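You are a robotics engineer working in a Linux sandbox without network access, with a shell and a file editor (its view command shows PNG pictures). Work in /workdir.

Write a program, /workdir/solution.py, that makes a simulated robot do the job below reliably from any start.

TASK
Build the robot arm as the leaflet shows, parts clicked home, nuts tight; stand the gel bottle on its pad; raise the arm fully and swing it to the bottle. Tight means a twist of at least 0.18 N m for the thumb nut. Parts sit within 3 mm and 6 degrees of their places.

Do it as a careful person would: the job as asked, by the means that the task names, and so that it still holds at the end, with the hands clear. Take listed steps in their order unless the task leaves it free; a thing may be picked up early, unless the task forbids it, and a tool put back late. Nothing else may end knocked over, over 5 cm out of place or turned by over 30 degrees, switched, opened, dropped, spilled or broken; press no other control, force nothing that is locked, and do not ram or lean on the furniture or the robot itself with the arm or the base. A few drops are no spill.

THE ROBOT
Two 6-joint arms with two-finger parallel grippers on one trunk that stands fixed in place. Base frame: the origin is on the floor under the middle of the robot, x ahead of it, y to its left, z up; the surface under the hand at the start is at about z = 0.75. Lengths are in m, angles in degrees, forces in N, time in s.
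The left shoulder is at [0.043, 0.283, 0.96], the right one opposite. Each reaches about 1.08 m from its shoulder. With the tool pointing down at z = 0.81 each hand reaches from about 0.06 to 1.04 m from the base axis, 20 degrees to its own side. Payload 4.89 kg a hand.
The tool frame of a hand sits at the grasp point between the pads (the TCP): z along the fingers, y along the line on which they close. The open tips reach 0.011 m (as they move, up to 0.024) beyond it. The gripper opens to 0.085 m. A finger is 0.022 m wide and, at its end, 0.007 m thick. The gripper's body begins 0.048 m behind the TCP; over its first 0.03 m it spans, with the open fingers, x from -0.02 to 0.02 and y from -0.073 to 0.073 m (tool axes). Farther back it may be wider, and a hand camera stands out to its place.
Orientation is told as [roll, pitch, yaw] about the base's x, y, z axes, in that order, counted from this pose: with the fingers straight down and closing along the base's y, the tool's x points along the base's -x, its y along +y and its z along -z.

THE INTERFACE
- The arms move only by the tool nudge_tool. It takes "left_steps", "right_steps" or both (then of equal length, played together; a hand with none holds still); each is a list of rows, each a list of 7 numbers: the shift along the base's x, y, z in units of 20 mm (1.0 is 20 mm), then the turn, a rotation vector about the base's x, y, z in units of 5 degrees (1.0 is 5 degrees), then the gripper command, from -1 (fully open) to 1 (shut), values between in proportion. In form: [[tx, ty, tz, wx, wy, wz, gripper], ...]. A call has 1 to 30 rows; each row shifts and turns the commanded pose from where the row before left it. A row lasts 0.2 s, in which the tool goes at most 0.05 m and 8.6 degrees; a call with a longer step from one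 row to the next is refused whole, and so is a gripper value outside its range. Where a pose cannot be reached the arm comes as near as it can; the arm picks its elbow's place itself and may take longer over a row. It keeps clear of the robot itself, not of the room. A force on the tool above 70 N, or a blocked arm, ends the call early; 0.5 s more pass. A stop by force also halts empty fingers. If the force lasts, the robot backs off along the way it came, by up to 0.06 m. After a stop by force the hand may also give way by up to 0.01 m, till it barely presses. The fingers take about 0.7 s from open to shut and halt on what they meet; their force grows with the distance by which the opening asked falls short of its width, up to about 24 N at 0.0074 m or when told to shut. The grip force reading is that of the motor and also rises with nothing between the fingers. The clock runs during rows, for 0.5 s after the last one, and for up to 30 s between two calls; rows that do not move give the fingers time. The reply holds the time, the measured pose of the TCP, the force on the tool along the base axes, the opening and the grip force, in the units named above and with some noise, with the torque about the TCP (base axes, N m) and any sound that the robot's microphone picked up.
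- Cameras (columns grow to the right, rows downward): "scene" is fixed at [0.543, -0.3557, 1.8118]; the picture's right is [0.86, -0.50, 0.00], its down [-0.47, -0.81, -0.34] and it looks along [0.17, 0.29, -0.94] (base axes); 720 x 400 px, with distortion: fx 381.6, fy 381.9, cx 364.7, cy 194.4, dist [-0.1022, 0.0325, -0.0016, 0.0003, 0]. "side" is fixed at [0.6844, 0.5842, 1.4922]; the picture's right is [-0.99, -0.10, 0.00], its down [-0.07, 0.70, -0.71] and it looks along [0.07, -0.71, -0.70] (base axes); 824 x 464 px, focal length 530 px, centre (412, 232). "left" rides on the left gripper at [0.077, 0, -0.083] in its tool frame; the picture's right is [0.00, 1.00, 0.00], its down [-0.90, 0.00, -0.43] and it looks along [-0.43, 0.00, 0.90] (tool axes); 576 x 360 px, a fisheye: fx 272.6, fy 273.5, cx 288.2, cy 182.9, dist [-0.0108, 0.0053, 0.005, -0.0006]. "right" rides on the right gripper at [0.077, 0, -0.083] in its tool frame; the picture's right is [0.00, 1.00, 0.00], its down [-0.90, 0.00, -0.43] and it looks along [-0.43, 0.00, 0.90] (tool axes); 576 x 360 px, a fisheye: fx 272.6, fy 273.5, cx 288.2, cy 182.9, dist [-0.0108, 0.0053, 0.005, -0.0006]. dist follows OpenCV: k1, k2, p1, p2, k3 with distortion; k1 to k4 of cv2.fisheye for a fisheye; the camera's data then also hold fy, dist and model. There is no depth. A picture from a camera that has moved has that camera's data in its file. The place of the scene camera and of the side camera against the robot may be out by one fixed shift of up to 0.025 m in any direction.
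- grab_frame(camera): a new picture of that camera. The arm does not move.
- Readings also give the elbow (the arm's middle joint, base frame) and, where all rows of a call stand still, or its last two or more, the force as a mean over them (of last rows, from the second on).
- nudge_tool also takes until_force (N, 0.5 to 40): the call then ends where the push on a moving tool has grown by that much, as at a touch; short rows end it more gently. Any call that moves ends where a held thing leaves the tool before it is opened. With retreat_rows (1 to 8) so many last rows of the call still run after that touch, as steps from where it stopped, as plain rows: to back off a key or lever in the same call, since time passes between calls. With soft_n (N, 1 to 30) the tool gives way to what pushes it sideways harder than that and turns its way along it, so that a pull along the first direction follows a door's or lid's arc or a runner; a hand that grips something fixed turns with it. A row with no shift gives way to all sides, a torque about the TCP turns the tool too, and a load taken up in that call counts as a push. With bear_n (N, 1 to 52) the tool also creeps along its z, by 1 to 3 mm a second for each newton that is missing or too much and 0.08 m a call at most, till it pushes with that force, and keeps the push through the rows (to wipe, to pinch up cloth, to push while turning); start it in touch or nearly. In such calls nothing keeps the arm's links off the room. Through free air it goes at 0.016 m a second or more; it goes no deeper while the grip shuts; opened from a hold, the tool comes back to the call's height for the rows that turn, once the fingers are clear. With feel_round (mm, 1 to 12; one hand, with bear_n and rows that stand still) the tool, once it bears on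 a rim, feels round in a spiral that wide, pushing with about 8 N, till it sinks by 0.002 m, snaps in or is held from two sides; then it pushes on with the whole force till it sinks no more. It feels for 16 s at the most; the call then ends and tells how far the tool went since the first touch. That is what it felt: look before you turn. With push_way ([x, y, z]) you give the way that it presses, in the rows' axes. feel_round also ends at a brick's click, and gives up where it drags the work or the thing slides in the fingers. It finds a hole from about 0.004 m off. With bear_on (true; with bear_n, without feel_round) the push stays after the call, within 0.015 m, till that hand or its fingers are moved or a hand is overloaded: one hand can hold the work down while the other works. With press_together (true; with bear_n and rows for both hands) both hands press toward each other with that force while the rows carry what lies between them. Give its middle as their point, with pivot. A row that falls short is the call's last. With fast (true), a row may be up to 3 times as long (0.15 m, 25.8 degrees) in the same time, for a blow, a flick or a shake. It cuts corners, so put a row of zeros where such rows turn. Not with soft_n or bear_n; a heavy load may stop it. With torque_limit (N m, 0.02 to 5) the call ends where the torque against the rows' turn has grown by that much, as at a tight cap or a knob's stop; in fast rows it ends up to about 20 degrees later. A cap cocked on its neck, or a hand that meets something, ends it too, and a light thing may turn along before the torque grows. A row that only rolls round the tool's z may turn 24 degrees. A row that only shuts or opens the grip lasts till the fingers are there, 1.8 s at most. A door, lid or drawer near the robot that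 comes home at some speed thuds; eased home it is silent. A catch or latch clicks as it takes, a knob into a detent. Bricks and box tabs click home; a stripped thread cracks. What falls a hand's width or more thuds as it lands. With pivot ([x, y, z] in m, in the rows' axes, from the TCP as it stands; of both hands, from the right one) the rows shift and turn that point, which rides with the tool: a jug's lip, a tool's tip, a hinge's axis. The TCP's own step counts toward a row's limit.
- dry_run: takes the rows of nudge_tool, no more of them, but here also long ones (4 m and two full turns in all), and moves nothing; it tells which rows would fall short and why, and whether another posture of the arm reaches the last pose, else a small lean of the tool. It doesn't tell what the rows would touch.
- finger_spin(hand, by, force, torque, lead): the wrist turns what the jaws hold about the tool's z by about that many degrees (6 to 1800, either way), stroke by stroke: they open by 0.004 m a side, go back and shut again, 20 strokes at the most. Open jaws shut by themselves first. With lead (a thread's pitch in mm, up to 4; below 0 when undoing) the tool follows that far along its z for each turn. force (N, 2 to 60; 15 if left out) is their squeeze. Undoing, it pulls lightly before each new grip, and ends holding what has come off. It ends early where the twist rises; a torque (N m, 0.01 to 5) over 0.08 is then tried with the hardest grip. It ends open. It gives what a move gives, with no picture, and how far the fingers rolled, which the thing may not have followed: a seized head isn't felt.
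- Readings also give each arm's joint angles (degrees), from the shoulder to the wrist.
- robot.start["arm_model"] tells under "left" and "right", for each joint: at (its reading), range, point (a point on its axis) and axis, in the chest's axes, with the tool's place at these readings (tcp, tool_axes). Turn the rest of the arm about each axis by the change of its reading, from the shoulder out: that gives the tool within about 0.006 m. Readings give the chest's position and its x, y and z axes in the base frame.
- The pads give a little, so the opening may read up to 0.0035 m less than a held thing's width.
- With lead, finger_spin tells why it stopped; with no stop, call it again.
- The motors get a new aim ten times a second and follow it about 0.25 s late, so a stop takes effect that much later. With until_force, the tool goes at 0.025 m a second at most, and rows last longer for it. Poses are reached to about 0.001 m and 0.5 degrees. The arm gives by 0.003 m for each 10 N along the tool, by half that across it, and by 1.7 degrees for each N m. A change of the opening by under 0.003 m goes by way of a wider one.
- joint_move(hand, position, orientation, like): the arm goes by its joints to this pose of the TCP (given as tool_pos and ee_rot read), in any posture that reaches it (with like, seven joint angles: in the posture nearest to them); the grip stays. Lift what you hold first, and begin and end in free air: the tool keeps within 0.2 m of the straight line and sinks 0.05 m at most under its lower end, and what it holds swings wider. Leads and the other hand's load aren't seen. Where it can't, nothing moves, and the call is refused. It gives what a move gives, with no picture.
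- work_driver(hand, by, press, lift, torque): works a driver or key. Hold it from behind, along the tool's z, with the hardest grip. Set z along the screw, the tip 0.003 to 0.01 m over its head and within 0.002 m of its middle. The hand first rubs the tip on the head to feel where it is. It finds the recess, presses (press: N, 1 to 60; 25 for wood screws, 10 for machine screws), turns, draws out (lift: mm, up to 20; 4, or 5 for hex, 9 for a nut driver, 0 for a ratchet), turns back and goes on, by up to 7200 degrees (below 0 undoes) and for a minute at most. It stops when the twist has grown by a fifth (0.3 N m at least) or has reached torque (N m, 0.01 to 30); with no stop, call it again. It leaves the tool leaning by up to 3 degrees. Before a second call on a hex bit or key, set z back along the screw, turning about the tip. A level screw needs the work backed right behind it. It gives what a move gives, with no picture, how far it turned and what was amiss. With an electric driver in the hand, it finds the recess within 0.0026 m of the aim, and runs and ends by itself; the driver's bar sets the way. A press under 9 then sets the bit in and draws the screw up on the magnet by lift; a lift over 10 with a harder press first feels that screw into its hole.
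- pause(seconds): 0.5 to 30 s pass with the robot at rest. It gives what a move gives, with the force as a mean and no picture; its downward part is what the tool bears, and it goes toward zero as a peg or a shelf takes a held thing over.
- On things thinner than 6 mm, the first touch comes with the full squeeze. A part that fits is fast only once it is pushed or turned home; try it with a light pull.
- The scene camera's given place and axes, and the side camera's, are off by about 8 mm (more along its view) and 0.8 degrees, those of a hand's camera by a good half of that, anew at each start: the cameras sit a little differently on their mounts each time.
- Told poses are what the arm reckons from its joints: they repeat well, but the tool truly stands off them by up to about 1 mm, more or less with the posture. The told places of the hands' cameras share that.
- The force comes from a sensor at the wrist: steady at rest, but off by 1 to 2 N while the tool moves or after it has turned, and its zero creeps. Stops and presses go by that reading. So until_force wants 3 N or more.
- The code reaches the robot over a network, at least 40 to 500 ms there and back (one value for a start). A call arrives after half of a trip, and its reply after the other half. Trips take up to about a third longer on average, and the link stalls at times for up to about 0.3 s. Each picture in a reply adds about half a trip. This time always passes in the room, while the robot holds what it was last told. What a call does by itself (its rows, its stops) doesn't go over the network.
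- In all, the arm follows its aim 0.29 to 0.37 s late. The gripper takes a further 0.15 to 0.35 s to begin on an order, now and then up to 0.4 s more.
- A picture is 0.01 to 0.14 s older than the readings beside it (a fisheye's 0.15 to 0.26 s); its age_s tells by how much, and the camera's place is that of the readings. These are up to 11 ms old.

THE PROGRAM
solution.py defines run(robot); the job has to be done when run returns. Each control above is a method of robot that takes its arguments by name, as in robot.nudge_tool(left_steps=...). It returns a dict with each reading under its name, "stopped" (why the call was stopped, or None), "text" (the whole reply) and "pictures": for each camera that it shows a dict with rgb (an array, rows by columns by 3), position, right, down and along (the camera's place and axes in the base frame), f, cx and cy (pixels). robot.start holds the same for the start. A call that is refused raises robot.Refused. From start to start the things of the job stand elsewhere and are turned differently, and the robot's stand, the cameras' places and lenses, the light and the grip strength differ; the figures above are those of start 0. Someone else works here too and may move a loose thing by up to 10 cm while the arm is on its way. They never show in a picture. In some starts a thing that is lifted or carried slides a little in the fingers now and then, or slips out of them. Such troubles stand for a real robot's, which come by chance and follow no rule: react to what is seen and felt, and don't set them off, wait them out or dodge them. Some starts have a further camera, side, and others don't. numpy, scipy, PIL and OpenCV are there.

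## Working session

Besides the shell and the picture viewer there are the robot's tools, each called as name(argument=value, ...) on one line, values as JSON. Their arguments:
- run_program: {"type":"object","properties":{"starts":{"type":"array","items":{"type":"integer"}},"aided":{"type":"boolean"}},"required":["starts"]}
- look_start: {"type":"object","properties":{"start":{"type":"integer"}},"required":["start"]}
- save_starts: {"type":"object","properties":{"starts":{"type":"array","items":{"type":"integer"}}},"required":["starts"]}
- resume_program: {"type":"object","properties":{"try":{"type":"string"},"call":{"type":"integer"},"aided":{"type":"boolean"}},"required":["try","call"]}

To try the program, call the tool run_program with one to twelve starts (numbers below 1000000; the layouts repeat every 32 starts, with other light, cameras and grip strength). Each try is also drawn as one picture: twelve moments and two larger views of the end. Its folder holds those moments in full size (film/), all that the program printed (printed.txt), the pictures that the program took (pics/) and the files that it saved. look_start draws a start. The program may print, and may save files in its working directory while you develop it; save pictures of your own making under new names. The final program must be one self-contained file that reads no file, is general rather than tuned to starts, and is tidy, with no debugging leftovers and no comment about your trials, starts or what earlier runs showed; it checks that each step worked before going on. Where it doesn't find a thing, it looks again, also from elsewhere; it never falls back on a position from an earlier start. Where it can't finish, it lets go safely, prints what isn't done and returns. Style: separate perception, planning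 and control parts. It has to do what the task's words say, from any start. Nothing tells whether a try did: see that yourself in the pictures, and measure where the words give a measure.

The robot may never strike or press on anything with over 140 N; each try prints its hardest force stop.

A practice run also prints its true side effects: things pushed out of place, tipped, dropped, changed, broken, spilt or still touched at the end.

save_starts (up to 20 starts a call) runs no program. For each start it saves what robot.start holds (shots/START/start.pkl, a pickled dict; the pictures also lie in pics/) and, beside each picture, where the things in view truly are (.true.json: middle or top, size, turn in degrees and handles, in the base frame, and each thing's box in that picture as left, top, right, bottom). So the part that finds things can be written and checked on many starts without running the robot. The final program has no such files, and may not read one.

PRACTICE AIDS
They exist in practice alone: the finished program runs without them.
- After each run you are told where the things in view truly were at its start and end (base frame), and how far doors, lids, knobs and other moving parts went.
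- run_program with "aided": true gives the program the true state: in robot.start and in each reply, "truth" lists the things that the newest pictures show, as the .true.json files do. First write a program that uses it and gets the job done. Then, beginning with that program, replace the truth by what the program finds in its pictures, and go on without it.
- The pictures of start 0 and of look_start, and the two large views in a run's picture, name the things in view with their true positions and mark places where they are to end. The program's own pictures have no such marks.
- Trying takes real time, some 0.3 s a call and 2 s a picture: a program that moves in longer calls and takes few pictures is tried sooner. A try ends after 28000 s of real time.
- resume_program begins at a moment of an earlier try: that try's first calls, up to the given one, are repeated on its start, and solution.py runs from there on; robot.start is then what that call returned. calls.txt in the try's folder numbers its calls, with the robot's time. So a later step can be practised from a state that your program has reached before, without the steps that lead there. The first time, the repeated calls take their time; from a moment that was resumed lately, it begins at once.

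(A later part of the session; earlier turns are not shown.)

```bash
cd /workdir && cat src/80_job.py; cat tmp/brief.py
```

```text
# --------------------------------------------------------------------------------------
# Control: the job
# --------------------------------------------------------------------------------------

TIGHT = 0.25


class Builder:
    """Does the leaflet's steps and checks each one."""

    def __init__(self, robot):
        self.rig = Rig(robot)
        self.setbacks = (Setback, robot.Refused)
        self.lost_at = {}
        self.shunned = []

    @property
    def world(self):
        return self.rig.world

    def persist(self, step, tries):
        """Repeats the step till it returns True, getting the hands free after each setback."""
        for _ in range(tries):
            try:
                if step():
                    return True
            except self.setbacks as setback:
                print("Setback:", setback)
                self.free_hands()
        return False

    def steps(self):
        """The job as a list of names, steps and how often each may be tried."""
        steps = [("find the kit", self.survey, 3)]
        for kind in LEAFLET:
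            if kind is FOREARM:
                steps.append(("lay the upper arm on its post", lambda: self.pose_arm(0, 0), 4))
            steps.append((f"fit a {kind.name}", functools.partial(self.fit, kind), 14))
        return steps + [("raise and swing the arm", lambda: self.pose_arm(RAISED, SWUNG), 5)]

    def survey(self):
        self.rig.survey()
        return True

    def fit(self, kind):
        """Carries a part of this kind once. True if that brought it home."""
        world = self.world
        if sum(p.kind is kind for p in world.parts) < LEAFLET.count(kind):
            if self.rig.seek(kind, self.lost_at.get(kind)):
                world.explain_clutter(world.parts[-1])
        part, plan = self.choose(kind)
        hand = self.rig.engage(plan.arm) if plan else self.rig.nearer_hand(part.middle)
        if not examine(part, self.rig.look_at(hand, kind.shape, part.pose, [part]), world):
            self.lose(part)
            raise Setback(f"the {kind.name} isn't where it was")
        plan = plan_transfer(part, world.vacancies(kind), world, self.rig.arms, self.shunned)
        if plan is None:
            raise Setback(f"there is no way to take the {kind.name}")
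        hand = self.rig.engage(plan.arm)
        self.shunned.append(plan.start @ plan.grasp)
        self.pick(hand, part, plan)
        if plan.seat is None:
            self.set_down(hand, plan.goal)
            return False
        self.insert(hand, plan.seat)
        if kind is NUT:
            self.tighten(hand, plan.seat)
        self.let_go(hand, part, world.place(plan.seat))
        self.confirm(hand, part, plan.seat)
        self.shunned.clear()
        return True

    def choose(self, kind):
        """The loose part of this kind that is easiest to fit, with a first plan."""
        world = self.world
        options = [(p, plan_transfer(p, world.vacancies(kind), world, self.rig.arms, self.shunned))
                   for p in world.parts if p.kind is kind and not p.seated]
        if not options:
            raise Setback(f"no loose {kind.name} is to be seen")
        return min(options, key=lambda option: option[1].cost if option[1] else np.inf)

    def lose(self, part):
        self.world.parts.remove(part)
        self.lost_at[part.kind] = part.middle

    def pick(self, hand, part, plan):
        world, arm, name = self.world, hand.arm, part.kind.name
        tool = plan.start @ plan.grasp
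        hand.opening = 85.0
        self.rig.travel(hand, hover_over(arm, tool, hand_hull(85), Terrain(world)))
        move = correction(part, hand.look(), world)
        if move is None:
            raise Setback(f"the {name} has moved")
        tool, part.pose = move @ tool, move @ part.pose
        hand.grip(widest_opening(tool, plan.width, Terrain(world, [part]), 20))
        self.close_in(hand, tool, plan.width, f"the {name}")
        hand.load, hand.held = part, inv(plan.grasp)
        hand.move(arm.drawn_in(lifted(hand.pose, 25), 0), step=10, rest=0)

    def close_in(self, hand, tool, width, name):
        """Lowers the open fingers to the grasp and shuts them on something of that width."""
        out = way_out(tool)
        hand.feel(shift(out * min(30, (hand.pose - tool)[:3, 3] @ out)) @ tool, tool, force=5)
        if np.linalg.norm((hand.pose - tool)[:3, 3]) > 2.5:
            raise Setback(f"the fingers met something on their way to {name}")
        hand.grip(0)
        if not -3.6 < hand.gap - width < 3:
            raise Setback(f"the fingers shut to {hand.gap:.0f} mm on {name}")

    def withdraw(self, hand):
        hand.move(hover_over(hand.arm, hand.pose, hand_hull(85), Terrain(self.world)), step=8)

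    def bring_over(self, hand, goal):
        """Carries the load to just above the goal and sees how it sits in the fingers."""
        part = hand.load
        terrain = Terrain(self.world, [part])
        points = apply(goal, part.kind.shape.patches[:, :3])
        height = np.clip(8 - terrain.clearance(terrain.wide, points), 12, 34)
        self.rig.travel(hand, hand.arm.drawn_in(lifted(goal, height) @ inv(hand.held), 0))
        view = hand.look()
        fit = fit_held(part, view, self.world)
        if fit.support < 0.22:
            raise Setback(f"the {part.kind.name} doesn't sit in the fingers as it should")
        part.pose, hand.held = fit.pose, inv(hand.pose) @ fit.pose
        return view

    def set_down(self, hand, goal):
        self.bring_over(hand, goal)
        hand.feel(lifted(goal, 8) @ inv(hand.held), lifted(goal, -3) @ inv(hand.held), force=3.5)
        hand.load.flat = True
        self.let_go(hand, hand.load, goal)

    def insert(self, hand, seat):
        """Puts the load on its seat and pushes it home."""
        world, kind = self.world, hand.load.kind
        for _ in range(3):
            view = self.bring_over(hand, world.place(seat))
            if not track_base(world, [view]):
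                raise Setback("the base isn't where it was")
            tool = sight_seat(kind, seat, view, world) @ inv(hand.held)
            above = lifted(tool, hand.pose[2, 3] - tool[2, 3])
            hand.move(above, step=3)
            if self.push_home(hand, kind, tool):
                return
            hand.move(lifted(hand.pose, above[2, 3] - hand.pose[2, 3]), step=5)
        raise Setback(f"the {kind.name} doesn't go home")

    def push_home(self, hand, kind, tool):
        def height():
            return hand.pose[2, 3] - tool[2, 3]

        hand.sounds = ""
        hand.feel(lifted(tool, -2), force=4)
        if kind is BOTTLE:
            return height() < 3
        entered = 9 if kind is NUT else 6
        for force in (8, 11, 14) + ((14,) if kind is WEIGHT else (20, 26)):
            if "snap" in hand.sounds:
                break
            if force == 11 and height() > entered:
                hand.press(force, -Z, feel_round=4)
            elif force == 8 or height() < entered:
                hand.press(force, -Z)
            if not kind.clicks and height() < (entered if kind is NUT else 2):
                return True
        return "snap" in hand.sounds

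    def tighten(self, hand, seat):
        for _ in range(6):
            if hand.spin(1800, TIGHT):
                return
        raise Setback("the nut doesn't get tight")

    def let_go(self, hand, part, place):
        """Opens a little and draws the fingers off the part, which is then taken to be at place."""
        hand.load, part.pose = None, place
        terrain = Terrain(self.world, [part])
        if hand.opening == 0:
            hand.grip(widest_opening(hand.pose, hand.gap, terrain, 13))
        self.withdraw(hand)

    def confirm(self, hand, part, seat):
        part.seat = seat
        hand.grip(85.0)
        view = hand.look()
        track_base(self.world, [view])
        if misfit(part, [view], self.world) > 2.5:
            views = self.rig.look_at(hand, part.kind.shape, part.pose, [part])
            track_base(self.world, views)
            if misfit(part, views, self.world) > 3:
                part.seat = None
                raise Setback(f"the {part.kind.name} doesn't sit in its place")

    def pose_arm(self, raised, swung):
        """True if the kit's arm is seen to stand at these angles; otherwise moves it there."""
        world, rig = self.world, self.rig
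        hand = rig.engage(plan_arm_move(rig.arms, world, raised, swung)[0])
        lever = world.base @ arm_pose(world.raised, world.swung)
        if not read_joints(world, rig.look_at(hand, LEVER, lever, world.parts, 220)):
            raise Setback("the base isn't where it was")
        if abs(world.raised - raised) < 0.9 and abs(world.swung - swung) < 1.5:
            return True
        arm, grasp = plan_arm_move(rig.arms, world, raised, swung)
        hand = rig.engage(arm)

        def sweep(start, end):
            return [world.base @ arm_pose(*angles) @ grasp for angles in np.linspace(start, end, 14)]

        lift = sweep((world.raised, world.swung), (raised, world.swung))
        hand.opening = 48.0
        rig.travel(hand, hover_over(arm, lift[0], hand.hull(), Terrain(world)))
        self.close_in(hand, lift[0], 30, "the kit's arm")
        hand.sounds = ""
        hand.move(*lift, step=3)
        if raised:
            for tool in sweep((raised + 1, world.swung), (raised + 4.5, world.swung))[::4]:
                latched = "click" in hand.sounds
                hand.move(tool, step=2)
                if latched or hand.force[2] < -22:
                    break
        hand.move(*sweep((raised, world.swung), (raised, swung)), step=3)
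        hand.grip(48.0)
        world.move(world.base, raised, swung)
        self.withdraw(hand)
        return False

    def free_hands(self):
        """Sets down what a hand still holds, and lifts the hands off the work."""
        for hand in self.rig.hands:
            part = hand.load
            if part and hand.gap > 3 and "left the tool" not in hand.stopped:
                self.put_away(hand)
            elif part:
                hand.load = None
                self.lose(part)
            if self.world and hand.pose[2, 3] < 950:
                if hand.opening == 0:
                    hand.grip(min(hand.gap + 8, 85))
                hand.follow(hand.way([hover_over(hand.arm, hand.pose, hand_hull(85),
                                                 Terrain(self.world))], 8), 1)

    def put_away(self, hand):
        part = hand.load
        goal = plan_put_away(hand.arm, part, hand.held, self.world)
        try:
            self.rig.travel(hand, lifted(goal, 25) @ inv(hand.held))
            hand.feel(lifted(goal, -10) @ inv(hand.held), force=3.5)
            self.let_go(hand, part, part.pose)
        except self.setbacks:
            hand.load = None
            self.lose(part)


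def run(robot):
    builder = Builder(robot)
    steps = builder.steps()
    while steps and builder.persist(*steps[0][1:]):
        steps.pop(0)
    for hand in builder.rig.hands:
        builder.rig.park(hand)
    print("Not done: " + "; ".join(step[0] for step in steps) if steps else "The arm is built.")
import sys,glob,re
# compact digest of logs: one line per fit attempt
for d in sorted(sum((glob.glob(f'/workdir/runs/{a}*') for a in sys.argv[1:]),[])):
    print('##',d.split('/')[-1]); line=''; plan=''
    for l in open(d+'/log.txt'):
        m=re.match(r'\s*(\d+) +(.*)',l)
        if not m: print(l.rstrip()[:160]); continue
        c,t=m.groups(); w=t.split(); nums=lambda s:[float(x) for x in re.search(r'\[(.*?)\]',s).group(1).split()]
        if t.startswith('==='):
            if line: print(line)
            line=f'{c} '+re.sub(r' t=.*','',t[4:]).split()[-1][:5]; plan=''
        elif 'plan_transfer' in t:
            if plan=='go':
                q=re.search(r'(l|r)\w+ (w\d+) lean (\S+) cost (\S+)',t); line+=' NOPLAN' if not q else f' {q[1]}{q[2]} {q[3]} c{float(q[4]):.0f}'+(' STOP' if 'STOP' in t else '')
        elif 'examine' in t:
            q=re.search(r'tilt (\d+)( flat)? moved (\S+) merit (\S+)',t); line+=f' {w[0]} t{q[1]}{"f" if q[2] else ""} m{q[4][1:]}'+(f' moved{q[3]}' if float(q[3])>2 else ''); plan='go'
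        elif 'correction' in t:
            if 'NONE' in t or max(map(abs,nums(t)))>1.5: line+=f' {w[0]}corr '+' '.join(w[2:])
        elif 'fit_held' in t:
            if max(map(abs,nums(t)))>1.6 or float(w[w.index('support')+1])<0.4: line+=f' {w[0]}held '+' '.join(w[2:])
        elif 'track_base' in t:
            if 'False' in t or max(map(abs,nums(t)))>1.5: line+=f' {w[0]}base '+' '.join(w[2:])
        elif 'read_joints' in t: line+=f' {w[0]}joints {w[2]} {w[-2]} {w[-1]}'
        elif 'misfit' in t: line+=f' mis{w[2]}'
        elif w[0]=='press': line+=f' p{w[1]}{"FR" if "feel" in t else ""}:{nums(t)[2]:.0f}'
        elif w[0]=='feel' and w[1]=='True': line+=f' touch{nums(t)[2]:.0f}'
        elif w[0]=='spin': line+=' spin'+w[1][0]
        elif w[0]=='!':
            for k,v in(('snap','SNAP'),('thud','THUD'),('click','CLICK'),('out of reach','REACH'),('crack','CRACK'),('blocked','BLOCKED'),('70','F70')):
                if k in t and (k!='70' or 'above' in t): line+=' '+v
        elif w[0] in('SAY','REFUSED','END','Traceback'): line+=f' <{c} {t[4:] if w[0]=="SAY" else t}'[:90]+'>'
        elif 'find_parts' in t: line+=f' {w[0]}find '+t[t.index('missing')+8:][:80]
    print(line)
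```

run_program(starts=[21,0,10,8,27,31])

```text
start 21: the program ran to its end; ended at 1247 s after 398 calls; force stops 0; side effects: none; picture: runs/022_start21/film.png
truly, at the start (base frame, m): arm base middle [0.87, -0.14, 0.796], turned -90.0 degrees; teal forearm middle [0.717, -0.208, 0.777], turned -90.0 degrees; hand gel bottle middle [0.701, -0.364, 0.794], turned 75.0 degrees; blue cell middle [0.723, 0.236, 0.769], turned -7.0 degrees; blue cell middle [0.676, 0.178, 0.769], turned -2.0 degrees; battery cover middle [0.967, 0.127, 0.773], turned 92.0 degrees; orange shoulder motor middle [0.793, 0.084, 0.797], turned -80.0 degrees; brass counterweight middle [0.741, 0.064, 0.769], turned 141.0 degrees; thumb nut middle [0.664, 0.139, 0.761], turned 157.0 degrees; thumb nut middle [0.864, 0.274, 0.757], turned -59.0 degrees; cream wrist motor middle [0.807, 0.238, 0.779], turned 126.0 degrees; orange gripper block middle [0.797, 0.146, 0.77], turned -122.0 degrees; jaw middle [0.701, -0.058, 0.766], turned 81.0 degrees; jaw middle [0.66, -0.179, 0.756], turned 95.0 degrees; blue press top middle [0.701, -0.364, 0.85], turned to 0.0 degrees (shut 0.0, open 20.0); gel bottle cap middle [0.701, -0.364, 0.836], turned 75.0 degrees
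truly, at the end (base frame, m): arm base middle [0.87, -0.14, 0.796], turned -90.0 degrees; teal forearm middle [0.865, -0.136, 0.887], turned -113.0 degrees; hand gel bottle middle [0.806, -0.27, 0.816], turned 97.0 degrees; blue cell middle [0.805, -0.023, 0.785], turned -90.0 degrees; blue cell middle [0.805, -0.097, 0.786], turned -91.0 degrees; battery cover middle [0.805, -0.06, 0.786], turned -90.0 degrees; orange shoulder motor middle [0.943, -0.057, 0.82], turned -114.0 degrees; brass counterweight middle [0.925, 0.0, 0.819], turned 66.0 degrees; thumb nut middle [0.891, -0.077, 0.868], turned 123.0 degrees; thumb nut middle [0.871, -0.12, 0.889], turned -75.0 degrees; cream wrist motor middle [0.86, -0.149, 0.917], turned -114.0 degrees; orange gripper block middle [0.844, -0.188, 0.927], turned -114.0 degrees; jaw middle [0.859, -0.211, 0.944], turned -113.0 degrees; jaw middle [0.817, -0.193, 0.944], turned -113.0 degrees
truly, parts that move: blue press top turns from 0 (shut) to 20 (open) degrees: 0 at the start, 0 to 0 on the way, 0 at the end; upper arm turns from 0 (shut) to 25 (open) degrees: -0 at the start, -0 to 25 on the way, 24.5 at the end; arm turntable turns from 0 (shut) to 24 (open) degrees: -0 at the start, -0 to 24 on the way, 24 at the end
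398 The arm is built.

start 0: the program ran to its end; ended at 1334 s after 459 calls; force stops 0; side effects: none; picture: runs/022_start0/film.png
truly, at the start (base frame, m): arm base middle [0.887, -0.215, 0.796], turned -84.0 degrees; teal forearm middle [0.727, -0.52, 0.76], turned -19.0 degrees; hand gel bottle middle [0.811, -0.445, 0.794], turned -7.0 degrees; blue cell middle [0.717, 0.135, 0.769], turned -90.0 degrees; blue cell middle [0.853, 0.018, 0.769], turned 82.0 degrees; battery cover middle [0.921, 0.077, 0.773], turned -99.0 degrees; orange shoulder motor middle [0.707, 0.237, 0.787], turned 21.0 degrees; brass counterweight middle [0.659, -0.052, 0.759], turned -178.0 degrees; thumb nut middle [0.657, 0.174, 0.757], turned 29.0 degrees; thumb nut middle [0.847, 0.235, 0.757], turned -116.0 degrees; cream wrist motor middle [0.792, 0.17, 0.779], turned -173.0 degrees; orange gripper block middle [0.782, 0.093, 0.77], turned 164.0 degrees; jaw middle [0.723, -0.156, 0.766], turned 74.0 degrees; jaw middle [0.655, -0.154, 0.756], turned -83.0 degrees; blue press top middle [0.811, -0.445, 0.85], turned to 0.0 degrees (shut 0.0, open 20.0); gel bottle cap middle [0.811, -0.445, 0.836], turned -7.0 degrees
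truly, at the end (base frame, m): arm base middle [0.887, -0.215, 0.796], turned -84.0 degrees; teal forearm middle [0.882, -0.21, 0.888], turned -108.0 degrees; hand gel bottle middle [0.836, -0.348, 0.816], turned -92.0 degrees; blue cell middle [0.81, -0.105, 0.785], turned -84.0 degrees; blue cell middle [0.818, -0.179, 0.785], turned -84.0 degrees; battery cover middle [0.814, -0.142, 0.786], turned -84.0 degrees; orange shoulder motor middle [0.951, -0.124, 0.82], turned -108.0 degrees; brass counterweight middle [0.927, -0.069, 0.818], turned 72.0 degrees; thumb nut middle [0.887, -0.194, 0.89], turned 3.0 degrees; thumb nut middle [0.901, -0.149, 0.868], turned -165.0 degrees; cream wrist motor middle [0.877, -0.223, 0.917], turned -108.0 degrees; orange gripper block middle [0.865, -0.263, 0.927], turned 72.0 degrees; jaw middle [0.881, -0.284, 0.944], turned -108.0 degrees; jaw middle [0.838, -0.271, 0.944], turned -108.0 degrees
truly, parts that move: blue press top turns from 0 (shut) to 20 (open) degrees: 0 at the start, 0 to 0 on the way, 0 at the end; upper arm turns from 0 (shut) to 25 (open) degrees: -0 at the start, -0 to 25 on the way, 24.8 at the end; arm turntable turns from 0 (shut) to 24 (open) degrees: 0 at the start, 0 to 24 on the way, 24 at the end
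32 Setback: the base doesn't look as it should
64 Setback: the base doesn't look as it should
126 Setback: the cell slipped out of the fingers
418 Setback: the gel bottle doesn't go home
459 The arm is built.

start 10: the program ran to its end; ended at 1600 s after 523 calls; force stops 0; side effects: none; picture: runs/022_start10/film.png
truly, at the start (base frame, m): arm base middle [0.897, -0.171, 0.796], turned 89.0 degrees; teal forearm middle [0.716, -0.275, 0.777], turned 91.0 degrees; hand gel bottle middle [0.771, -0.385, 0.794], turned -166.0 degrees; blue cell middle [0.75, 0.186, 0.769], turned 92.0 degrees; blue cell middle [0.717, 0.095, 0.769], turned -90.0 degrees; battery cover middle [0.982, 0.12, 0.772], turned 37.0 degrees; orange shoulder motor middle [0.794, 0.224, 0.797], turned -177.0 degrees; brass counterweight middle [0.835, 0.269, 0.759], turned -20.0 degrees; thumb nut middle [0.755, 0.275, 0.757], turned 162.0 degrees; thumb nut middle [0.863, 0.216, 0.767], turned 171.0 degrees; cream wrist motor middle [0.673, 0.091, 0.779], turned 23.0 degrees; orange gripper block middle [0.824, 0.089, 0.77], turned -114.0 degrees; jaw middle [0.678, -0.061, 0.766], turned 55.0 degrees; jaw middle [0.716, -0.124, 0.766], turned 5.0 degrees; blue press top middle [0.771, -0.385, 0.85], turned to 0.0 degrees (shut 0.0, open 20.0); gel bottle cap middle [0.771, -0.385, 0.836], turned -166.0 degrees
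truly, at the end (base frame, m): arm base middle [0.897, -0.171, 0.796], turned 89.0 degrees; teal forearm middle [0.901, -0.176, 0.888], turned 66.0 degrees; hand gel bottle middle [0.965, -0.044, 0.816], turned -88.0 degrees; blue cell middle [0.961, -0.215, 0.786], turned 89.0 degrees; blue cell middle [0.96, -0.289, 0.785], turned 89.0 degrees; battery cover middle [0.96, -0.252, 0.786], turned 89.0 degrees; orange shoulder motor middle [0.822, -0.253, 0.82], turned 64.0 degrees; brass counterweight middle [0.839, -0.31, 0.818], turned 65.0 degrees; thumb nut middle [0.875, -0.234, 0.868], turned 91.0 degrees; thumb nut middle [0.895, -0.192, 0.89], turned 102.0 degrees; cream wrist motor middle [0.907, -0.163, 0.917], turned 66.0 degrees; orange gripper block middle [0.924, -0.125, 0.927], turned -114.0 degrees; jaw middle [0.909, -0.102, 0.944], turned 66.0 degrees; jaw middle [0.951, -0.12, 0.945], turned 66.0 degrees
truly, parts that move: blue press top turns from 0 (shut) to 20 (open) degrees: 0 at the start, 0 to 0 on the way, 0 at the end; upper arm turns from 0 (shut) to 25 (open) degrees: -0 at the start, -0 to 25 on the way, 24.9 at the end; arm turntable turns from 0 (shut) to 24 (open) degrees: 0 at the start, 0 to 24 on the way, 24 at the end
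43 Setback: the cell slipped out of the fingers
64 Setback: the cell slipped out of the fingers
238 Setback: the counterweight doesn't go home
523 The arm is built.

start 8: the program ran to its end; ended at 1644 s after 745 calls; force stops 0; side effects: none; picture: runs/022_start8/film.png
truly, at the start (base frame, m): arm base middle [0.669, -0.205, 0.796], turned -89.0 degrees; teal forearm middle [0.512, -0.297, 0.777], turned 78.0 degrees; hand gel bottle middle [0.605, -0.461, 0.794], turned -37.0 degrees; blue cell middle [0.48, 0.107, 0.769], turned -94.0 degrees; blue cell middle [0.489, -0.163, 0.769], turned -98.0 degrees; battery cover middle [0.733, 0.08, 0.773], turned -89.0 degrees; orange shoulder motor middle [0.649, 0.222, 0.768], turned -105.0 degrees; brass counterweight middle [0.658, 0.101, 0.769], turned 56.0 degrees; thumb nut middle [0.502, -0.104, 0.767], turned 86.0 degrees; thumb nut middle [0.679, 0.023, 0.767], turned 43.0 degrees; cream wrist motor middle [0.509, -0.048, 0.779], turned 14.0 degrees; orange gripper block middle [0.588, 0.019, 0.77], turned -89.0 degrees; jaw middle [0.45, -0.023, 0.756], turned 107.0 degrees; jaw middle [0.679, 0.188, 0.764], turned -105.0 degrees; blue press top middle [0.605, -0.461, 0.85], turned to 0.0 degrees (shut 0.0, open 20.0); gel bottle cap middle [0.605, -0.461, 0.836], turned -37.0 degrees
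truly, at the end (base frame, m): arm base middle [0.67, -0.205, 0.796], turned -89.0 degrees; teal forearm middle [0.643, -0.425, 0.759], turned 180.0 degrees; hand gel bottle middle [0.572, -0.508, 0.762], turned -35.0 degrees; blue cell middle [0.605, -0.162, 0.785], turned -89.0 degrees; blue cell middle [0.603, -0.088, 0.785], turned -89.0 degrees; battery cover middle [0.604, -0.125, 0.786], turned -90.0 degrees; orange shoulder motor middle [0.746, -0.105, 0.82], turned -91.0 degrees; brass counterweight middle [0.707, -0.063, 0.837], turned -91.0 degrees; thumb nut middle [0.502, -0.104, 0.767], turned 86.0 degrees; thumb nut middle [0.679, 0.023, 0.767], turned 43.0 degrees; cream wrist motor middle [0.509, -0.048, 0.779], turned 14.0 degrees; orange gripper block middle [0.588, 0.019, 0.77], turned -89.0 degrees; jaw middle [0.45, -0.023, 0.756], turned 107.0 degrees; jaw middle [0.679, 0.188, 0.764], turned -105.0 degrees; blue press top middle [0.541, -0.553, 0.762], turned to 0.0 degrees (shut 0.0, open 20.0); gel bottle cap middle [0.548, -0.542, 0.762], turned -35.0 degrees
truly, parts that move: blue press top turns from 0 (shut) to 20 (open) degrees: 0 at the start, 0 to 0 on the way, 0 at the end; upper arm turns from 0 (shut) to 25 (open) degrees: -0 at the start, -0 to 0.2 on the way, 0 at the end; battery tester lid turns from 0 (shut) to 125 (open) degrees: -0 at the start, -0 to -0 on the way, -0 at the end; battery charger lid turns from 0 (shut) to 125 (open) degrees: -0 at the start, -0 to -0 on the way, -0 at the end; arm turntable turns from 0 (shut) to 24 (open) degrees: 0 at the start, 0 to 5.7 on the way, 1.5 at the end
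207 Setback: the forearm doesn't go home
252 Setback: the forearm doesn't go home
298 Setback: the forearm doesn't go home
340 Setback: the forearm doesn't go home
385 Setback: the forearm doesn't go home
431 Setback: the forearm doesn't go home
477 Setback: the forearm doesn't go home
522 Setback: the forearm doesn't go home
567 Setback: the forearm doesn't go home
612 Setback: the forearm doesn't go home
648 Setback: the forearm doesn't go home
694 Setback: the forearm doesn't go home
739 Setback: the forearm doesn't go home
745 Not done: fit a forearm; fit a thumb nut; fit a thumb nut; fit a gripper block; fit a wrist motor; fit a jaw; fit a jaw; fit a gel bottle; raise and swing the arm

start 27: the program ran to its end; ended at 496 s after 196 calls; force stops 0; side effects: none; picture: runs/022_start27/film.png
truly, at the start (base frame, m): arm base middle [0.769, -0.093, 0.796], turned -90.0 degrees; teal forearm middle [0.584, -0.145, 0.774], turned -89.0 degrees; hand gel bottle middle [0.765, -0.329, 0.794], turned -112.0 degrees; blue cell middle [0.659, 0.231, 0.769], turned -107.0 degrees; blue cell middle [0.578, 0.307, 0.759], turned 43.0 degrees; battery cover middle [0.906, 0.175, 0.766], turned 93.0 degrees; orange shoulder motor middle [0.79, 0.248, 0.797], turned 82.0 degrees; brass counterweight middle [0.707, 0.351, 0.759], turned -129.0 degrees; thumb nut middle [0.791, 0.166, 0.767], turned -101.0 degrees; thumb nut middle [0.575, 0.165, 0.767], turned -103.0 degrees; cream wrist motor middle [0.728, 0.175, 0.779], turned 5.0 degrees; orange gripper block middle [0.691, 0.132, 0.77], turned -90.0 degrees; jaw middle [0.581, 0.0, 0.766], turned -55.0 degrees; jaw middle [0.641, 0.031, 0.766], turned -90.0 degrees; blue press top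 middle [0.765, -0.329, 0.85], turned to 0.0 degrees (shut 0.0, open 20.0); gel bottle cap middle [0.765, -0.329, 0.836], turned -112.0 degrees
truly, at the end (base frame, m): arm base middle [0.769, -0.093, 0.796], turned -90.0 degrees; teal forearm middle [0.584, -0.145, 0.774], turned -89.0 degrees; hand gel bottle middle [0.765, -0.329, 0.794], turned -112.0 degrees; blue cell middle [0.705, 0.024, 0.785], turned -90.0 degrees; blue cell middle [0.705, -0.05, 0.785], turned -91.0 degrees; battery cover middle [0.63, 0.382, 0.827], turned 63.0 degrees; orange shoulder motor middle [0.79, 0.248, 0.797], turned 82.0 degrees; brass counterweight middle [0.707, 0.351, 0.759], turned -129.0 degrees; thumb nut middle [0.791, 0.166, 0.767], turned -101.0 degrees; thumb nut middle [0.575, 0.165, 0.767], turned -103.0 degrees; cream wrist motor middle [0.728, 0.175, 0.779], turned 5.0 degrees; orange gripper block middle [0.691, 0.132, 0.77], turned -90.0 degrees; jaw middle [0.581, 0.0, 0.766], turned -55.0 degrees; jaw middle [0.641, 0.031, 0.766], turned -90.0 degrees
truly, parts that move: blue press top turns from 0 (shut) to 20 (open) degrees: 0 at the start, 0 to 0 on the way, 0 at the end; upper arm turns from 0 (shut) to 25 (open) degrees: -0 at the start, -0 to -0 on the way, -0 at the end; arm turntable turns from 0 (shut) to 24 (open) degrees: 0 at the start, 0 to 0 on the way, 0 at the end
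94 Setback: the battery cover has moved
101 Setback: the battery cover has moved
110 Setback: the battery cover has moved
117 Setback: the battery cover has moved
125 Setback: the battery cover has moved
134 Setback: the battery cover has moved
141 Setback: the battery cover has moved
149 Setback: the battery cover has moved
160 Setback: the fingers shut to 40 mm on the battery cover
171 Setback: the fingers shut to 42 mm on the battery cover
179 Setback: the battery cover has moved
187 Setback: the battery cover has moved
194 Setback: the battery cover has moved
196 Not done: fit a battery cover; fit a counterweight; fit a shoulder motor; lay the upper arm on its post; fit a forearm; fit a thumb nut; fit a thumb nut; fit a gripper block; fit a wrist motor; fit a jaw; fit a jaw; fit a gel bottle; raise and swing the arm

start 31: the program ran to its end; ended at 1384 s after 439 calls; force stops 0; side effects: none; picture: runs/022_start31/film.png
truly, at the start (base frame, m): arm base middle [0.87, -0.14, 0.796], turned -90.0 degrees; teal forearm middle [0.705, -0.16, 0.777], turned -89.0 degrees; hand gel bottle middle [0.746, -0.386, 0.794], turned -74.0 degrees; blue cell middle [0.749, 0.271, 0.759], turned 45.0 degrees; blue cell middle [0.692, -0.023, 0.769], turned -47.0 degrees; battery cover middle [0.982, 0.165, 0.772], turned 107.0 degrees; orange shoulder motor middle [0.859, 0.089, 0.797], turned 147.0 degrees; brass counterweight middle [0.867, 0.135, 0.769], turned -90.0 degrees; thumb nut middle [0.652, 0.165, 0.757], turned -136.0 degrees; thumb nut middle [0.849, 0.277, 0.757], turned -119.0 degrees; cream wrist motor middle [0.657, 0.107, 0.774], turned -143.0 degrees; orange gripper block middle [0.792, 0.085, 0.77], turned -90.0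 degrees; jaw middle [0.829, 0.162, 0.766], turned -85.0 degrees; jaw middle [0.752, 0.162, 0.766], turned -92.0 degrees; blue press top middle [0.746, -0.386, 0.85], turned to 0.0 degrees (shut 0.0, open 20.0); gel bottle cap middle [0.746, -0.386, 0.836], turned -74.0 degrees
truly, at the end (base frame, m): arm base middle [0.87, -0.14, 0.796], turned -90.0 degrees; teal forearm middle [0.866, -0.135, 0.887], turned -113.0 degrees; hand gel bottle middle [0.806, -0.269, 0.816], turned -90.0 degrees; blue cell middle [0.805, -0.023, 0.785], turned -90.0 degrees; blue cell middle [0.805, -0.097, 0.785], turned -90.0 degrees; battery cover middle [0.805, -0.06, 0.786], turned -90.0 degrees; orange shoulder motor middle [0.943, -0.056, 0.82], turned 66.0 degrees; brass counterweight middle [0.925, 0.0, 0.819], turned -114.0 degrees; thumb nut middle [0.872, -0.12, 0.889], turned -179.0 degrees; thumb nut middle [0.891, -0.076, 0.868], turned -175.0 degrees; cream wrist motor middle [0.86, -0.148, 0.917], turned -113.0 degrees; orange gripper block middle [0.844, -0.187, 0.926], turned -112.0 degrees; jaw middle [0.817, -0.192, 0.944], turned -113.0 degrees; jaw middle [0.859, -0.21, 0.943], turned -113.0 degrees
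truly, parts that move: blue press top turns from 0 (shut) to 20 (open) degrees: 0 at the start, 0 to 0 on the way, 0 at the end; upper arm turns from 0 (shut) to 25 (open) degrees: -0 at the start, -0 to 25 on the way, 24.5 at the end; arm turntable turns from 0 (shut) to 24 (open) degrees: 0 at the start, 0 to 24 on the way, 24 at the end
342 Setback: the gel bottle doesn't sit in its place
347 Setback: the gel bottle isn't where it was
378 Setback: the gel bottle doesn't sit in its place
402 Setback: the gel bottle doesn't sit in its place
439 The arm is built.
```

```bash
cd /workdir && python tmp/brief.py 022_start8 022_start27 | cut -c1-900
```

```text
## 022_start27
 #1find []  33s
32 cell #4 t0f m.87 lw18 0/0 c1 touch14 p8:5 SNAP p11:1 mis0.6
54 cell #13 t0f m.94 lw18 30/30 c4 touch8 SNAP p8:2 mis1.7
73 cover #22 t119 m.35 moved8.0 lw27 33/60 c15 STOP #25held [-2.4 -0.2 0.1 0 -1.3 0] support 0.64 touch4
88 cover #27 t90f m.54 moved6.8 lw32 75/15 c3 #29corr NONE <94 Setback: the battery cover has moved>
95 cover #31 t90f m.59 moved8.3 lw32 75/15 c3 #33corr NONE <101 Setback: the battery cover has moved>
102 cover #35 t90f m.58 lw32 60/30 c4 #37corr NONE <110 Setback: the battery cover has moved>
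111 cover #39 t90f m.60 lw32 45/45 c5 #41corr NONE <117 Setback: the battery cover has moved>
118 cover #43 t90f m.58 lw32 75/15 c6 #45corr NONE <125 Setback: the battery cover has moved>
126 cover #47 t90f m.60 lw32 60/30 c7 #49corr NONE <134 Setback: the battery cover has moved>
135 cover #51 t90f m.62 lw32 45/45 c8 #53corr NONE <141 Setback: the battery cover has moved>
142 cover #55 t90f m.59 lw32 75/15 c9 #57corr NONE <149 Setback: the battery cover has moved>
150 cover #59 t90f m.58 lw27 0/0 c9 STOP <160 Setback: the fingers shut to 40 mm on the battery cover>
162 cover #63 t90f m.55 moved6.6 lw32 0/0 c9 STOP <171 Setback: the fingers shut to 42 mm on the battery cover>
173 cover #67 t90f m.55 lw32 0/0 c9 STOP #69corr NONE <179 Setback: the battery cover has moved>
180 cover #71 t90f m.57 lw32 30/60 c10 STOP #73corr NONE <187 Setback: the battery cover has moved>
188 cover #75 t90f m.55 moved9.4 lw27 30/30 c10 STOP #77corr NONE <194 Setback: the battery cover has moved> <196 Not done: fit a battery cover; fit a counterweight; fit a shoulder motor; lay the up> <196 END t=593 cpu=97 mem=471>
## 022_start8
 #1find []  17s
32 cell #4 t0f m.84 rw18 0/0 c1 touch7 SNAP p8:1 mis1.3
51 cell #13 t0f m.85 rw18 0/0 c1 touch7 SNAP p8:1 mis1.3
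70 cover #22 t0f m.64 rw32 0/0 c0 SNAP touch2 mis1.2
88 count #31 t0f m.58 lw30 0/1 c1 #33corr [0.1 1 0 0 0 1.7] touch2 SNAP p8:-1 mis1.7
109 motor #40 t90f m.39 lw26 30/60 c7 STOP touch3
124 motor #45 t0f m.51 rw36 0/0 c0 #47corr [0 0.4 0.1 0 0 3.5] touch10 SNAP p8:1 mis0.9
145 0) #53joints True -0.3 -0.2
151 forea #57 t180f m.75 rw28 45/45 c12 STOP touch4
167 forea #62 t90f m.55 rw28 75/15 c4 #64corr [1.8 0.2 0.1 0 0 1.1] touch12 p8:6 p11:6 p14:6 p20:6 p26:5 #68held [-0.5 -0.2 -0.9 0 3.9 0] support 0.48 touch10 p8:7 p11FR:5 p14:5 p20:5 p26:5 #71held [-0.6 -0.1 -0.6 0 3.8 0.1] support 0.52 touch10 p8:5 p11:5 p14:4 p20:4 p26:4 <207 Setback: the forearm doesn't go home> touch17
212 forea #75 t5 m.56 rw28 5/0 c2 touch11 p8:7 p11FR:5 p14:5 p20:5 p26:5 #81held [-0.3 0.1 -0.4 0 3 0] support 0.47 touch11 p8:7 p11FR:4 p14:4 p20:4 p26:4 #84held [-0.3 0 -0.7 0 3.6 0.1] support 0.45 touch12 p8:9 p11FR:6 p14:6 p20:6 p26:6 <252 Setback: the forearm doesn't go home> touch17
258 forea #88 t5 m.58 rw28 5/1 c2 touch11 p8:8 p11FR:6 p14:6 p20:6 p26:6 touch11 p8:7 p11FR:5 p14:5 p20:5 p26:5 touch27 p8:12 p11FR:5 p14:5 p20:5 p26:5 <298 Setback: the forearm doesn't go home> touch18
303 forea #101 t4 m.72 moved2.6 rw28 4/0 c2 touch11 p8:8 p11FR:6 p14:6 p20:6 p26:6 #107held [-0.2 0.1 -0.4 0 3.4 0.2] support 0.47 touch12 p8:8 p11FR:6 #110held [-0.3 0 -0.4 0 3.7 0] support 0.50 touch12 p8:7 p11FR:6 p14:6 p20:6 p26:6 <340 Setback: the forearm doesn't go home> touch20
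346 forea #114 t5 m.69 moved2.8 rw28 5/1 c2 touch28 p8:12 p11FR:6 #120held [-0.1 0.2 0.2 0 0.3 0.1] support 0.31 touch10 p8:6 p11:6 p14:6 p20:6 p26:5 #123held [-0.5 -0.1 -0.9 0 3.6 0.1] support 0.48 touch12 p8:9 p11FR:6 p14:6 p20:6 p26:5 <385 Setback: the forearm doesn't go home> touch17
391 forea #127 t5 m.70 rw28 20/14 c3 touch11 p8:6 p11:6 p14:6 p20:6 p26:6 #133held [-1.2 0.2 0.7 0 -1.8 0.1] support 0.49 touch10 p8:5 p11:5 p14:5 p20:4 p26:4 #136held [0.5 0 -0.6 0 -2.2 0.1] support 0.46 touch10 p8:6 p11:5 p14:4 p20:4 p26:5 <431 Setback: the forearm doesn't go home> touch17
436 forea #140 t4 m.70 moved2.1 rw28 19/15 c3 touch10 p8:5 p11:5 p14:5 p20:5 p26:4 touch9 p8:5 p11:4 p14:4 p20:4 p26:4 #149held [0.6 0 -0.6 0 -2.1 0.1] support 0.46 touch9 p8:5 p11:4 p14:4 p20:4 p26:4 <477 Setback: the forearm doesn't go home> touch17
482 forea #153 t4 m.73 rw28 34/30 c5 touch11 p8:5 p11:5 p14:5 p20:5 p26:4 #159held [0.2 0 -0.4 0 2.2 -0.1] support 0.44 touch12 p8:5 p11:5 p14:5 p20:5 p26:5 touch12 p8:6 p11:5 p14:5 p20:5 p26:5 <522 Setback: the forearm doesn't go home> touch17
527 forea #166 t4 m.72 rw28 4/0 c5 touch10 p8:6 p11FR:5 p14:5 p20:5 p26:5 #172held [-0.3 -0.2 -0.3 0 3 0] support 0.47 touch11 p8:6 p11FR:5 p14:5 p20:5 p26:5 #175held [-0.2 0.2 -0.5 0 3.8 0.1] support 0.47 touch11 p8:8 p11FR:6 p14:6 p20:6 p26:6 <567 Setback: the forearm doesn't go home> touch17
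573 forea #179 t5 m.70 rw28 5/1 c5 touch11 p8:8 p11FR:6 p14:6 p20:6 p26:6 #185held [-0.3 0 -0.3 0 3.6 0.1] support 0.48 touch12 p8:6 p11FR:5 p14:5 p20:5 p26:5 touch28 p8:26 p11FR:6 <612 Setback: the forearm doesn't go home> touch19
617 forea #192 t4 m.72 moved3.2 rw28 41/45 c6 touch13 p8:8 p11FR:6 #198held [0.4 -0.4 -0.5 0.1 -7.4 -0.1] support 0.42 touch14 p8:8 p11FR:8 #201held [0 0.4 0.6 0 -5.7 0] support 0.41 touch28 p8:16 p11FR:8 <648 Setback: the forearm doesn't go home> touch20
653 forea #205 t5 m.44 moved3.2 rw28 11/15 c4 touch26 p8:12 p11FR:5 p14:5 p20:5 p26:5 touch9 p8:6 p11:4 p14:4 p20:4 p26:4 #214held [-0.3 -0.1 -0.4 0 2.9 0.1] support 0.49 touch13 p8:6 p11FR:4 p14:4 p20:4 p26:4 <694 Setback: the forearm doesn't go home> touch18
699 forea #218 t5 m.57 rw28 35/30 c5 touch26 p8:24 p11FR:4 p14:4 p20:4 p26:4 #224held [-0.8 -0.1 -0.5 0 2.6 0.1] support 0.43 touch11 p8:4 p11:4 p14:4 p20:4 p26:4 #227held [-0.3 -0.1 -0.4 0 2 0] support 0.45 touch11 p8:5 p11:4 p14:4 p20:4 p26:4 <739 Setback: the forearm doesn't go home> touch17 <745 Not done: fit a forearm; fit a thumb nut; fit a thumb nut; fit a gripper block; fit > <745 END t=2138 cpu=108 mem=436>
```

View /workdir/runs/022_start8/film.png

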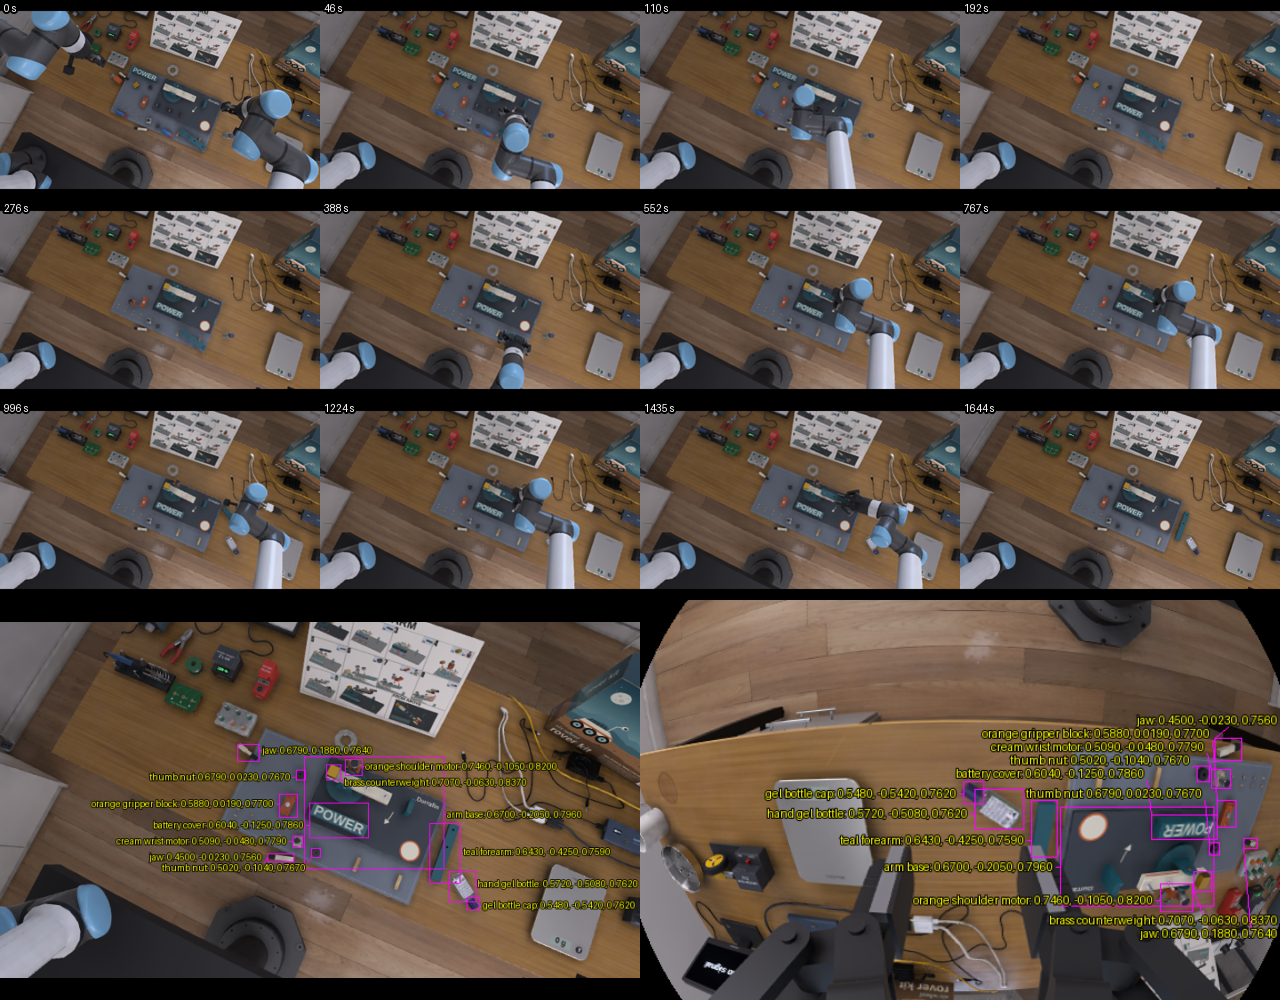

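```bash
cd /workdir && cat tmp/show.py tmp/ex.py; cat dev/lib.py; OMP_NUM_THREADS=1 python tmp/show.py 022_start8:57 75
```

```text
import sys; sys.path.insert(0,'/workdir/dev')
from tracer import *
ims=[]; run=None
for a in sys.argv[1:]:
    if ':' in a: run,a=a.split(':')
    n=int(a); name=glob.glob(f'{rundir(run)}/rec/{n:03d}_*')[0].split('/')[-1][4:-4]
    args=load(run,n)
    if name in('track_base','read_joints'):
        w,views=args[:2]; getattr(lib,name)(*args)
        ims+=[draw(v,w.things(),None,None,720,f'#{n}') for v in views]; continue
    part,views=args[:2]
    if not isinstance(views,list): views=[views]
    T=part.pose
    if name=='fit_held': T=fit_held(*args).pose
    if name=='examine': T=Search(part.kind,[Evidence(v) for v in views],args[2],[part]).fit(T,part.flat,6).pose if not examine(*args) else part.pose
    ims+=[draw(v,[(part.kind.shape,T)],apply(T,part.kind.shape.middle),part.kind.shape.radius*1.2+6,360,f'{run}#{n} {name}') for v in views]
tile(ims,4 if ims[0].shape[1]<400 else 2)
import sys; sys.path.insert(0,'/workdir/dev')
from tracer import *
run=sys.argv[1]; ims=[]
for n in map(int,sys.argv[2:]):
    part,views,world=load(run,n)[:3]
    if not isinstance(views,list): views=[views]
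    ev=[Evidence(v, world.things([part])) for v in views]; s=Search(part.kind,ev,world,[part])
    ss=[s.fit(part.pose,f,6) for f in (True,False)]+[s.near(apply(part.pose, part.kind.solids[0].corners.mean(0)))]
    for x in filter(None,ss): print(n,x.flat,f'w {x.weight:.1f} merit {x.merit:.2f} paint {s.matcher.agreement(x.pose)[0]:.2f}',r(untwist(inv(part.pose)@x.pose)))
    best=max(filter(None,ss),key=lambda x:x.weight)
    ims+=[draw(v,[(part.kind.shape,best.pose)],part.middle,part.kind.shape.radius*1.25+8,360,f'#{n}') for v in views]
tile(ims,4)
import glob,json,pickle,sys
for _f in sorted(glob.glob('/workdir/src/*.py')):
    exec(compile(open(_f).read(),_f,'exec'),globals())
def loadpic(path):
    path=path.replace('.png','')
    d=json.load(open(path+'.json')); d['rgb']=cv2.imread(path+'.png')[...,::-1].copy(); return d
def runpics(run,cam):
    return {int(f.split('/')[-1].split('_')[0]):loadpic(f) for f in sorted(glob.glob(f'/workdir/runs/{run}_*/pics/*_{cam}.png')) if '/000_' not in f}
def save(p,rgb): cv2.imwrite(p,np.ascontiguousarray(rgb[...,::-1]))
def tile(ims,cols,out='/workdir/tmp/a.png'):
    h=max(i.shape[0] for i in ims); w=max(i.shape[1] for i in ims)
    ims=[cv2.copyMakeBorder(i,0,h-i.shape[0]+2,0,w-i.shape[1]+2,0) for i in ims]
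    while len(ims)%cols: ims.append(np.zeros_like(ims[0]))
    save(out,np.vstack([np.hstack(ims[i:i+cols]) for i in range(0,len(ims),cols)]))
def draw(view,items,centre=None,half=None,n=400,label='',gamma=0.75):
    """items: [(shape,T)], crop round centre (world) with half size in mm"""
    if centre is None: c=np.array(view.rgb.shape[1::-1])/2; hp=c.copy(); s=n/(2*hp[0])
    else:
        centre=np.array(centre,float); c=view.project(centre); hp=np.ones(2)*half*view.focal[0]/np.linalg.norm(centre-view.eye); s=n/(2*hp[0])
    o=c-hp
    im=cv2.warpAffine(view.rgb,np.array([[s,0,-o[0]*s],[0,s,-o[1]*s]]),(int(2*hp[0]*s),int(2*hp[1]*s)),flags=cv2.INTER_CUBIC)
    im=((im/255.)**gamma*255).astype(np.uint8)
    for k,(sh,T) in enumerate(items):
        ol=Outline(sh,T,view,2,[(a,b,-0.15) for j,(a,b) in enumerate(items) if j!=k])
        if not len(ol.points): continue
        g,w=ol.match(T,1.2)
        for p,q in zip((ol.pixels-o)*s,w/(ol.trust+1e-9)):
            cv2.circle(im,(int(p[0]*8),int(p[1]*8)),7,(0,255,0) if q>0.4 else (255,0,255),-1,cv2.LINE_AA,3)
    cv2.putText(im,str(label),(3,12),0,0.45,(255,255,0))
    return im
def measure(build,P,free,T,views,tfree=(5,5,5,3,3,3),cal=True,percam=0.3,slacks=(3,2,1.5,1,.8,.7,.6,.6),screens=(),show=True):
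    """joint fit of shape parameters, pose, mount and small per-view offsets"""
    P=dict(P); n=len(views); k=len(free); dv=np.zeros((n,6)); T0=T.copy(); P0=dict(P)
    mount=inv(views[0].told)@views[0].pose
    for slack in slacks:
        sh=build(P); E=sh.edges; D=[]
        for f in free:
            Q=dict(P); Q[f]+=1e-4; e=build(Q).edges
            D.append((e[:,:3]-E[:,:3])/1e-4 if e.shape==E.shape else np.zeros((len(E),3)))
        N=np.zeros((k+12+6*n,)*2); g=np.zeros(len(N)); tot=[]
        for i,v in enumerate(views):
            o=Outline(sh,T,v,2*slack+1,screens)
            if not len(o.points): continue
            gap,w=o.match(T,slack); w=w/slack**2; tot.append((gap,w))
            Jp=np.array([o.offset(T,o.points+0.01*d[o.index])/0.01 for d in D]).reshape(k,len(gap)).T
            Jc=-o.rates(T,v.pose); J=np.hstack([Jp,o.rates(T,T),Jc,Jc]); idx=np.r_[0:k+12,k+12+6*i:k+18+6*i]
            N[np.ix_(idx,idx)]+=J.T@(J*w[:,None]); g[idx]+=J.T@(w*gap)
        sd=np.r_[[2]*k,tfree,([5]*3+[1]*3) if cal else [1e-4]*6,np.tile([percam]*3+[percam/4]*3,n)]
        cur=np.r_[[P[f]-P0[f] for f in free],untwist(inv(T0)@T),np.zeros(6),dv.ravel()]
        N+=np.diag(1/sd**2); d=np.linalg.solve(N,g-cur/sd**2)
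        for f,x in zip(free,d): P[f]+=x
        T=T@twist(d[k:k+6]); mount=mount@twist(d[k+6:k+12]); dv+=d[k+12:].reshape(n,6)
        for v,x in zip(views,dv): v.pose=v.told@mount@twist(x)
    gap=np.concatenate([t[0] for t in tot]); w=np.concatenate([t[1] for t in tot])
    if show:
        s=np.sqrt(np.diag(np.linalg.inv(N)))
        print('rms',round(float(np.sqrt((w*gap**2).sum()/w.sum())),2),'pose',np.round(untwist(T),2),'mount',np.round(untwist(mount),2),'dv',np.round(dv.std(0),2))
        print(', '.join(f'{f}={P[f]:.2f}'+('?' if s[j]>0.3 else '') for j,f in enumerate(free)))
    return P,T
np.set_printoptions(suppress=True,linewidth=200,precision=3)
```

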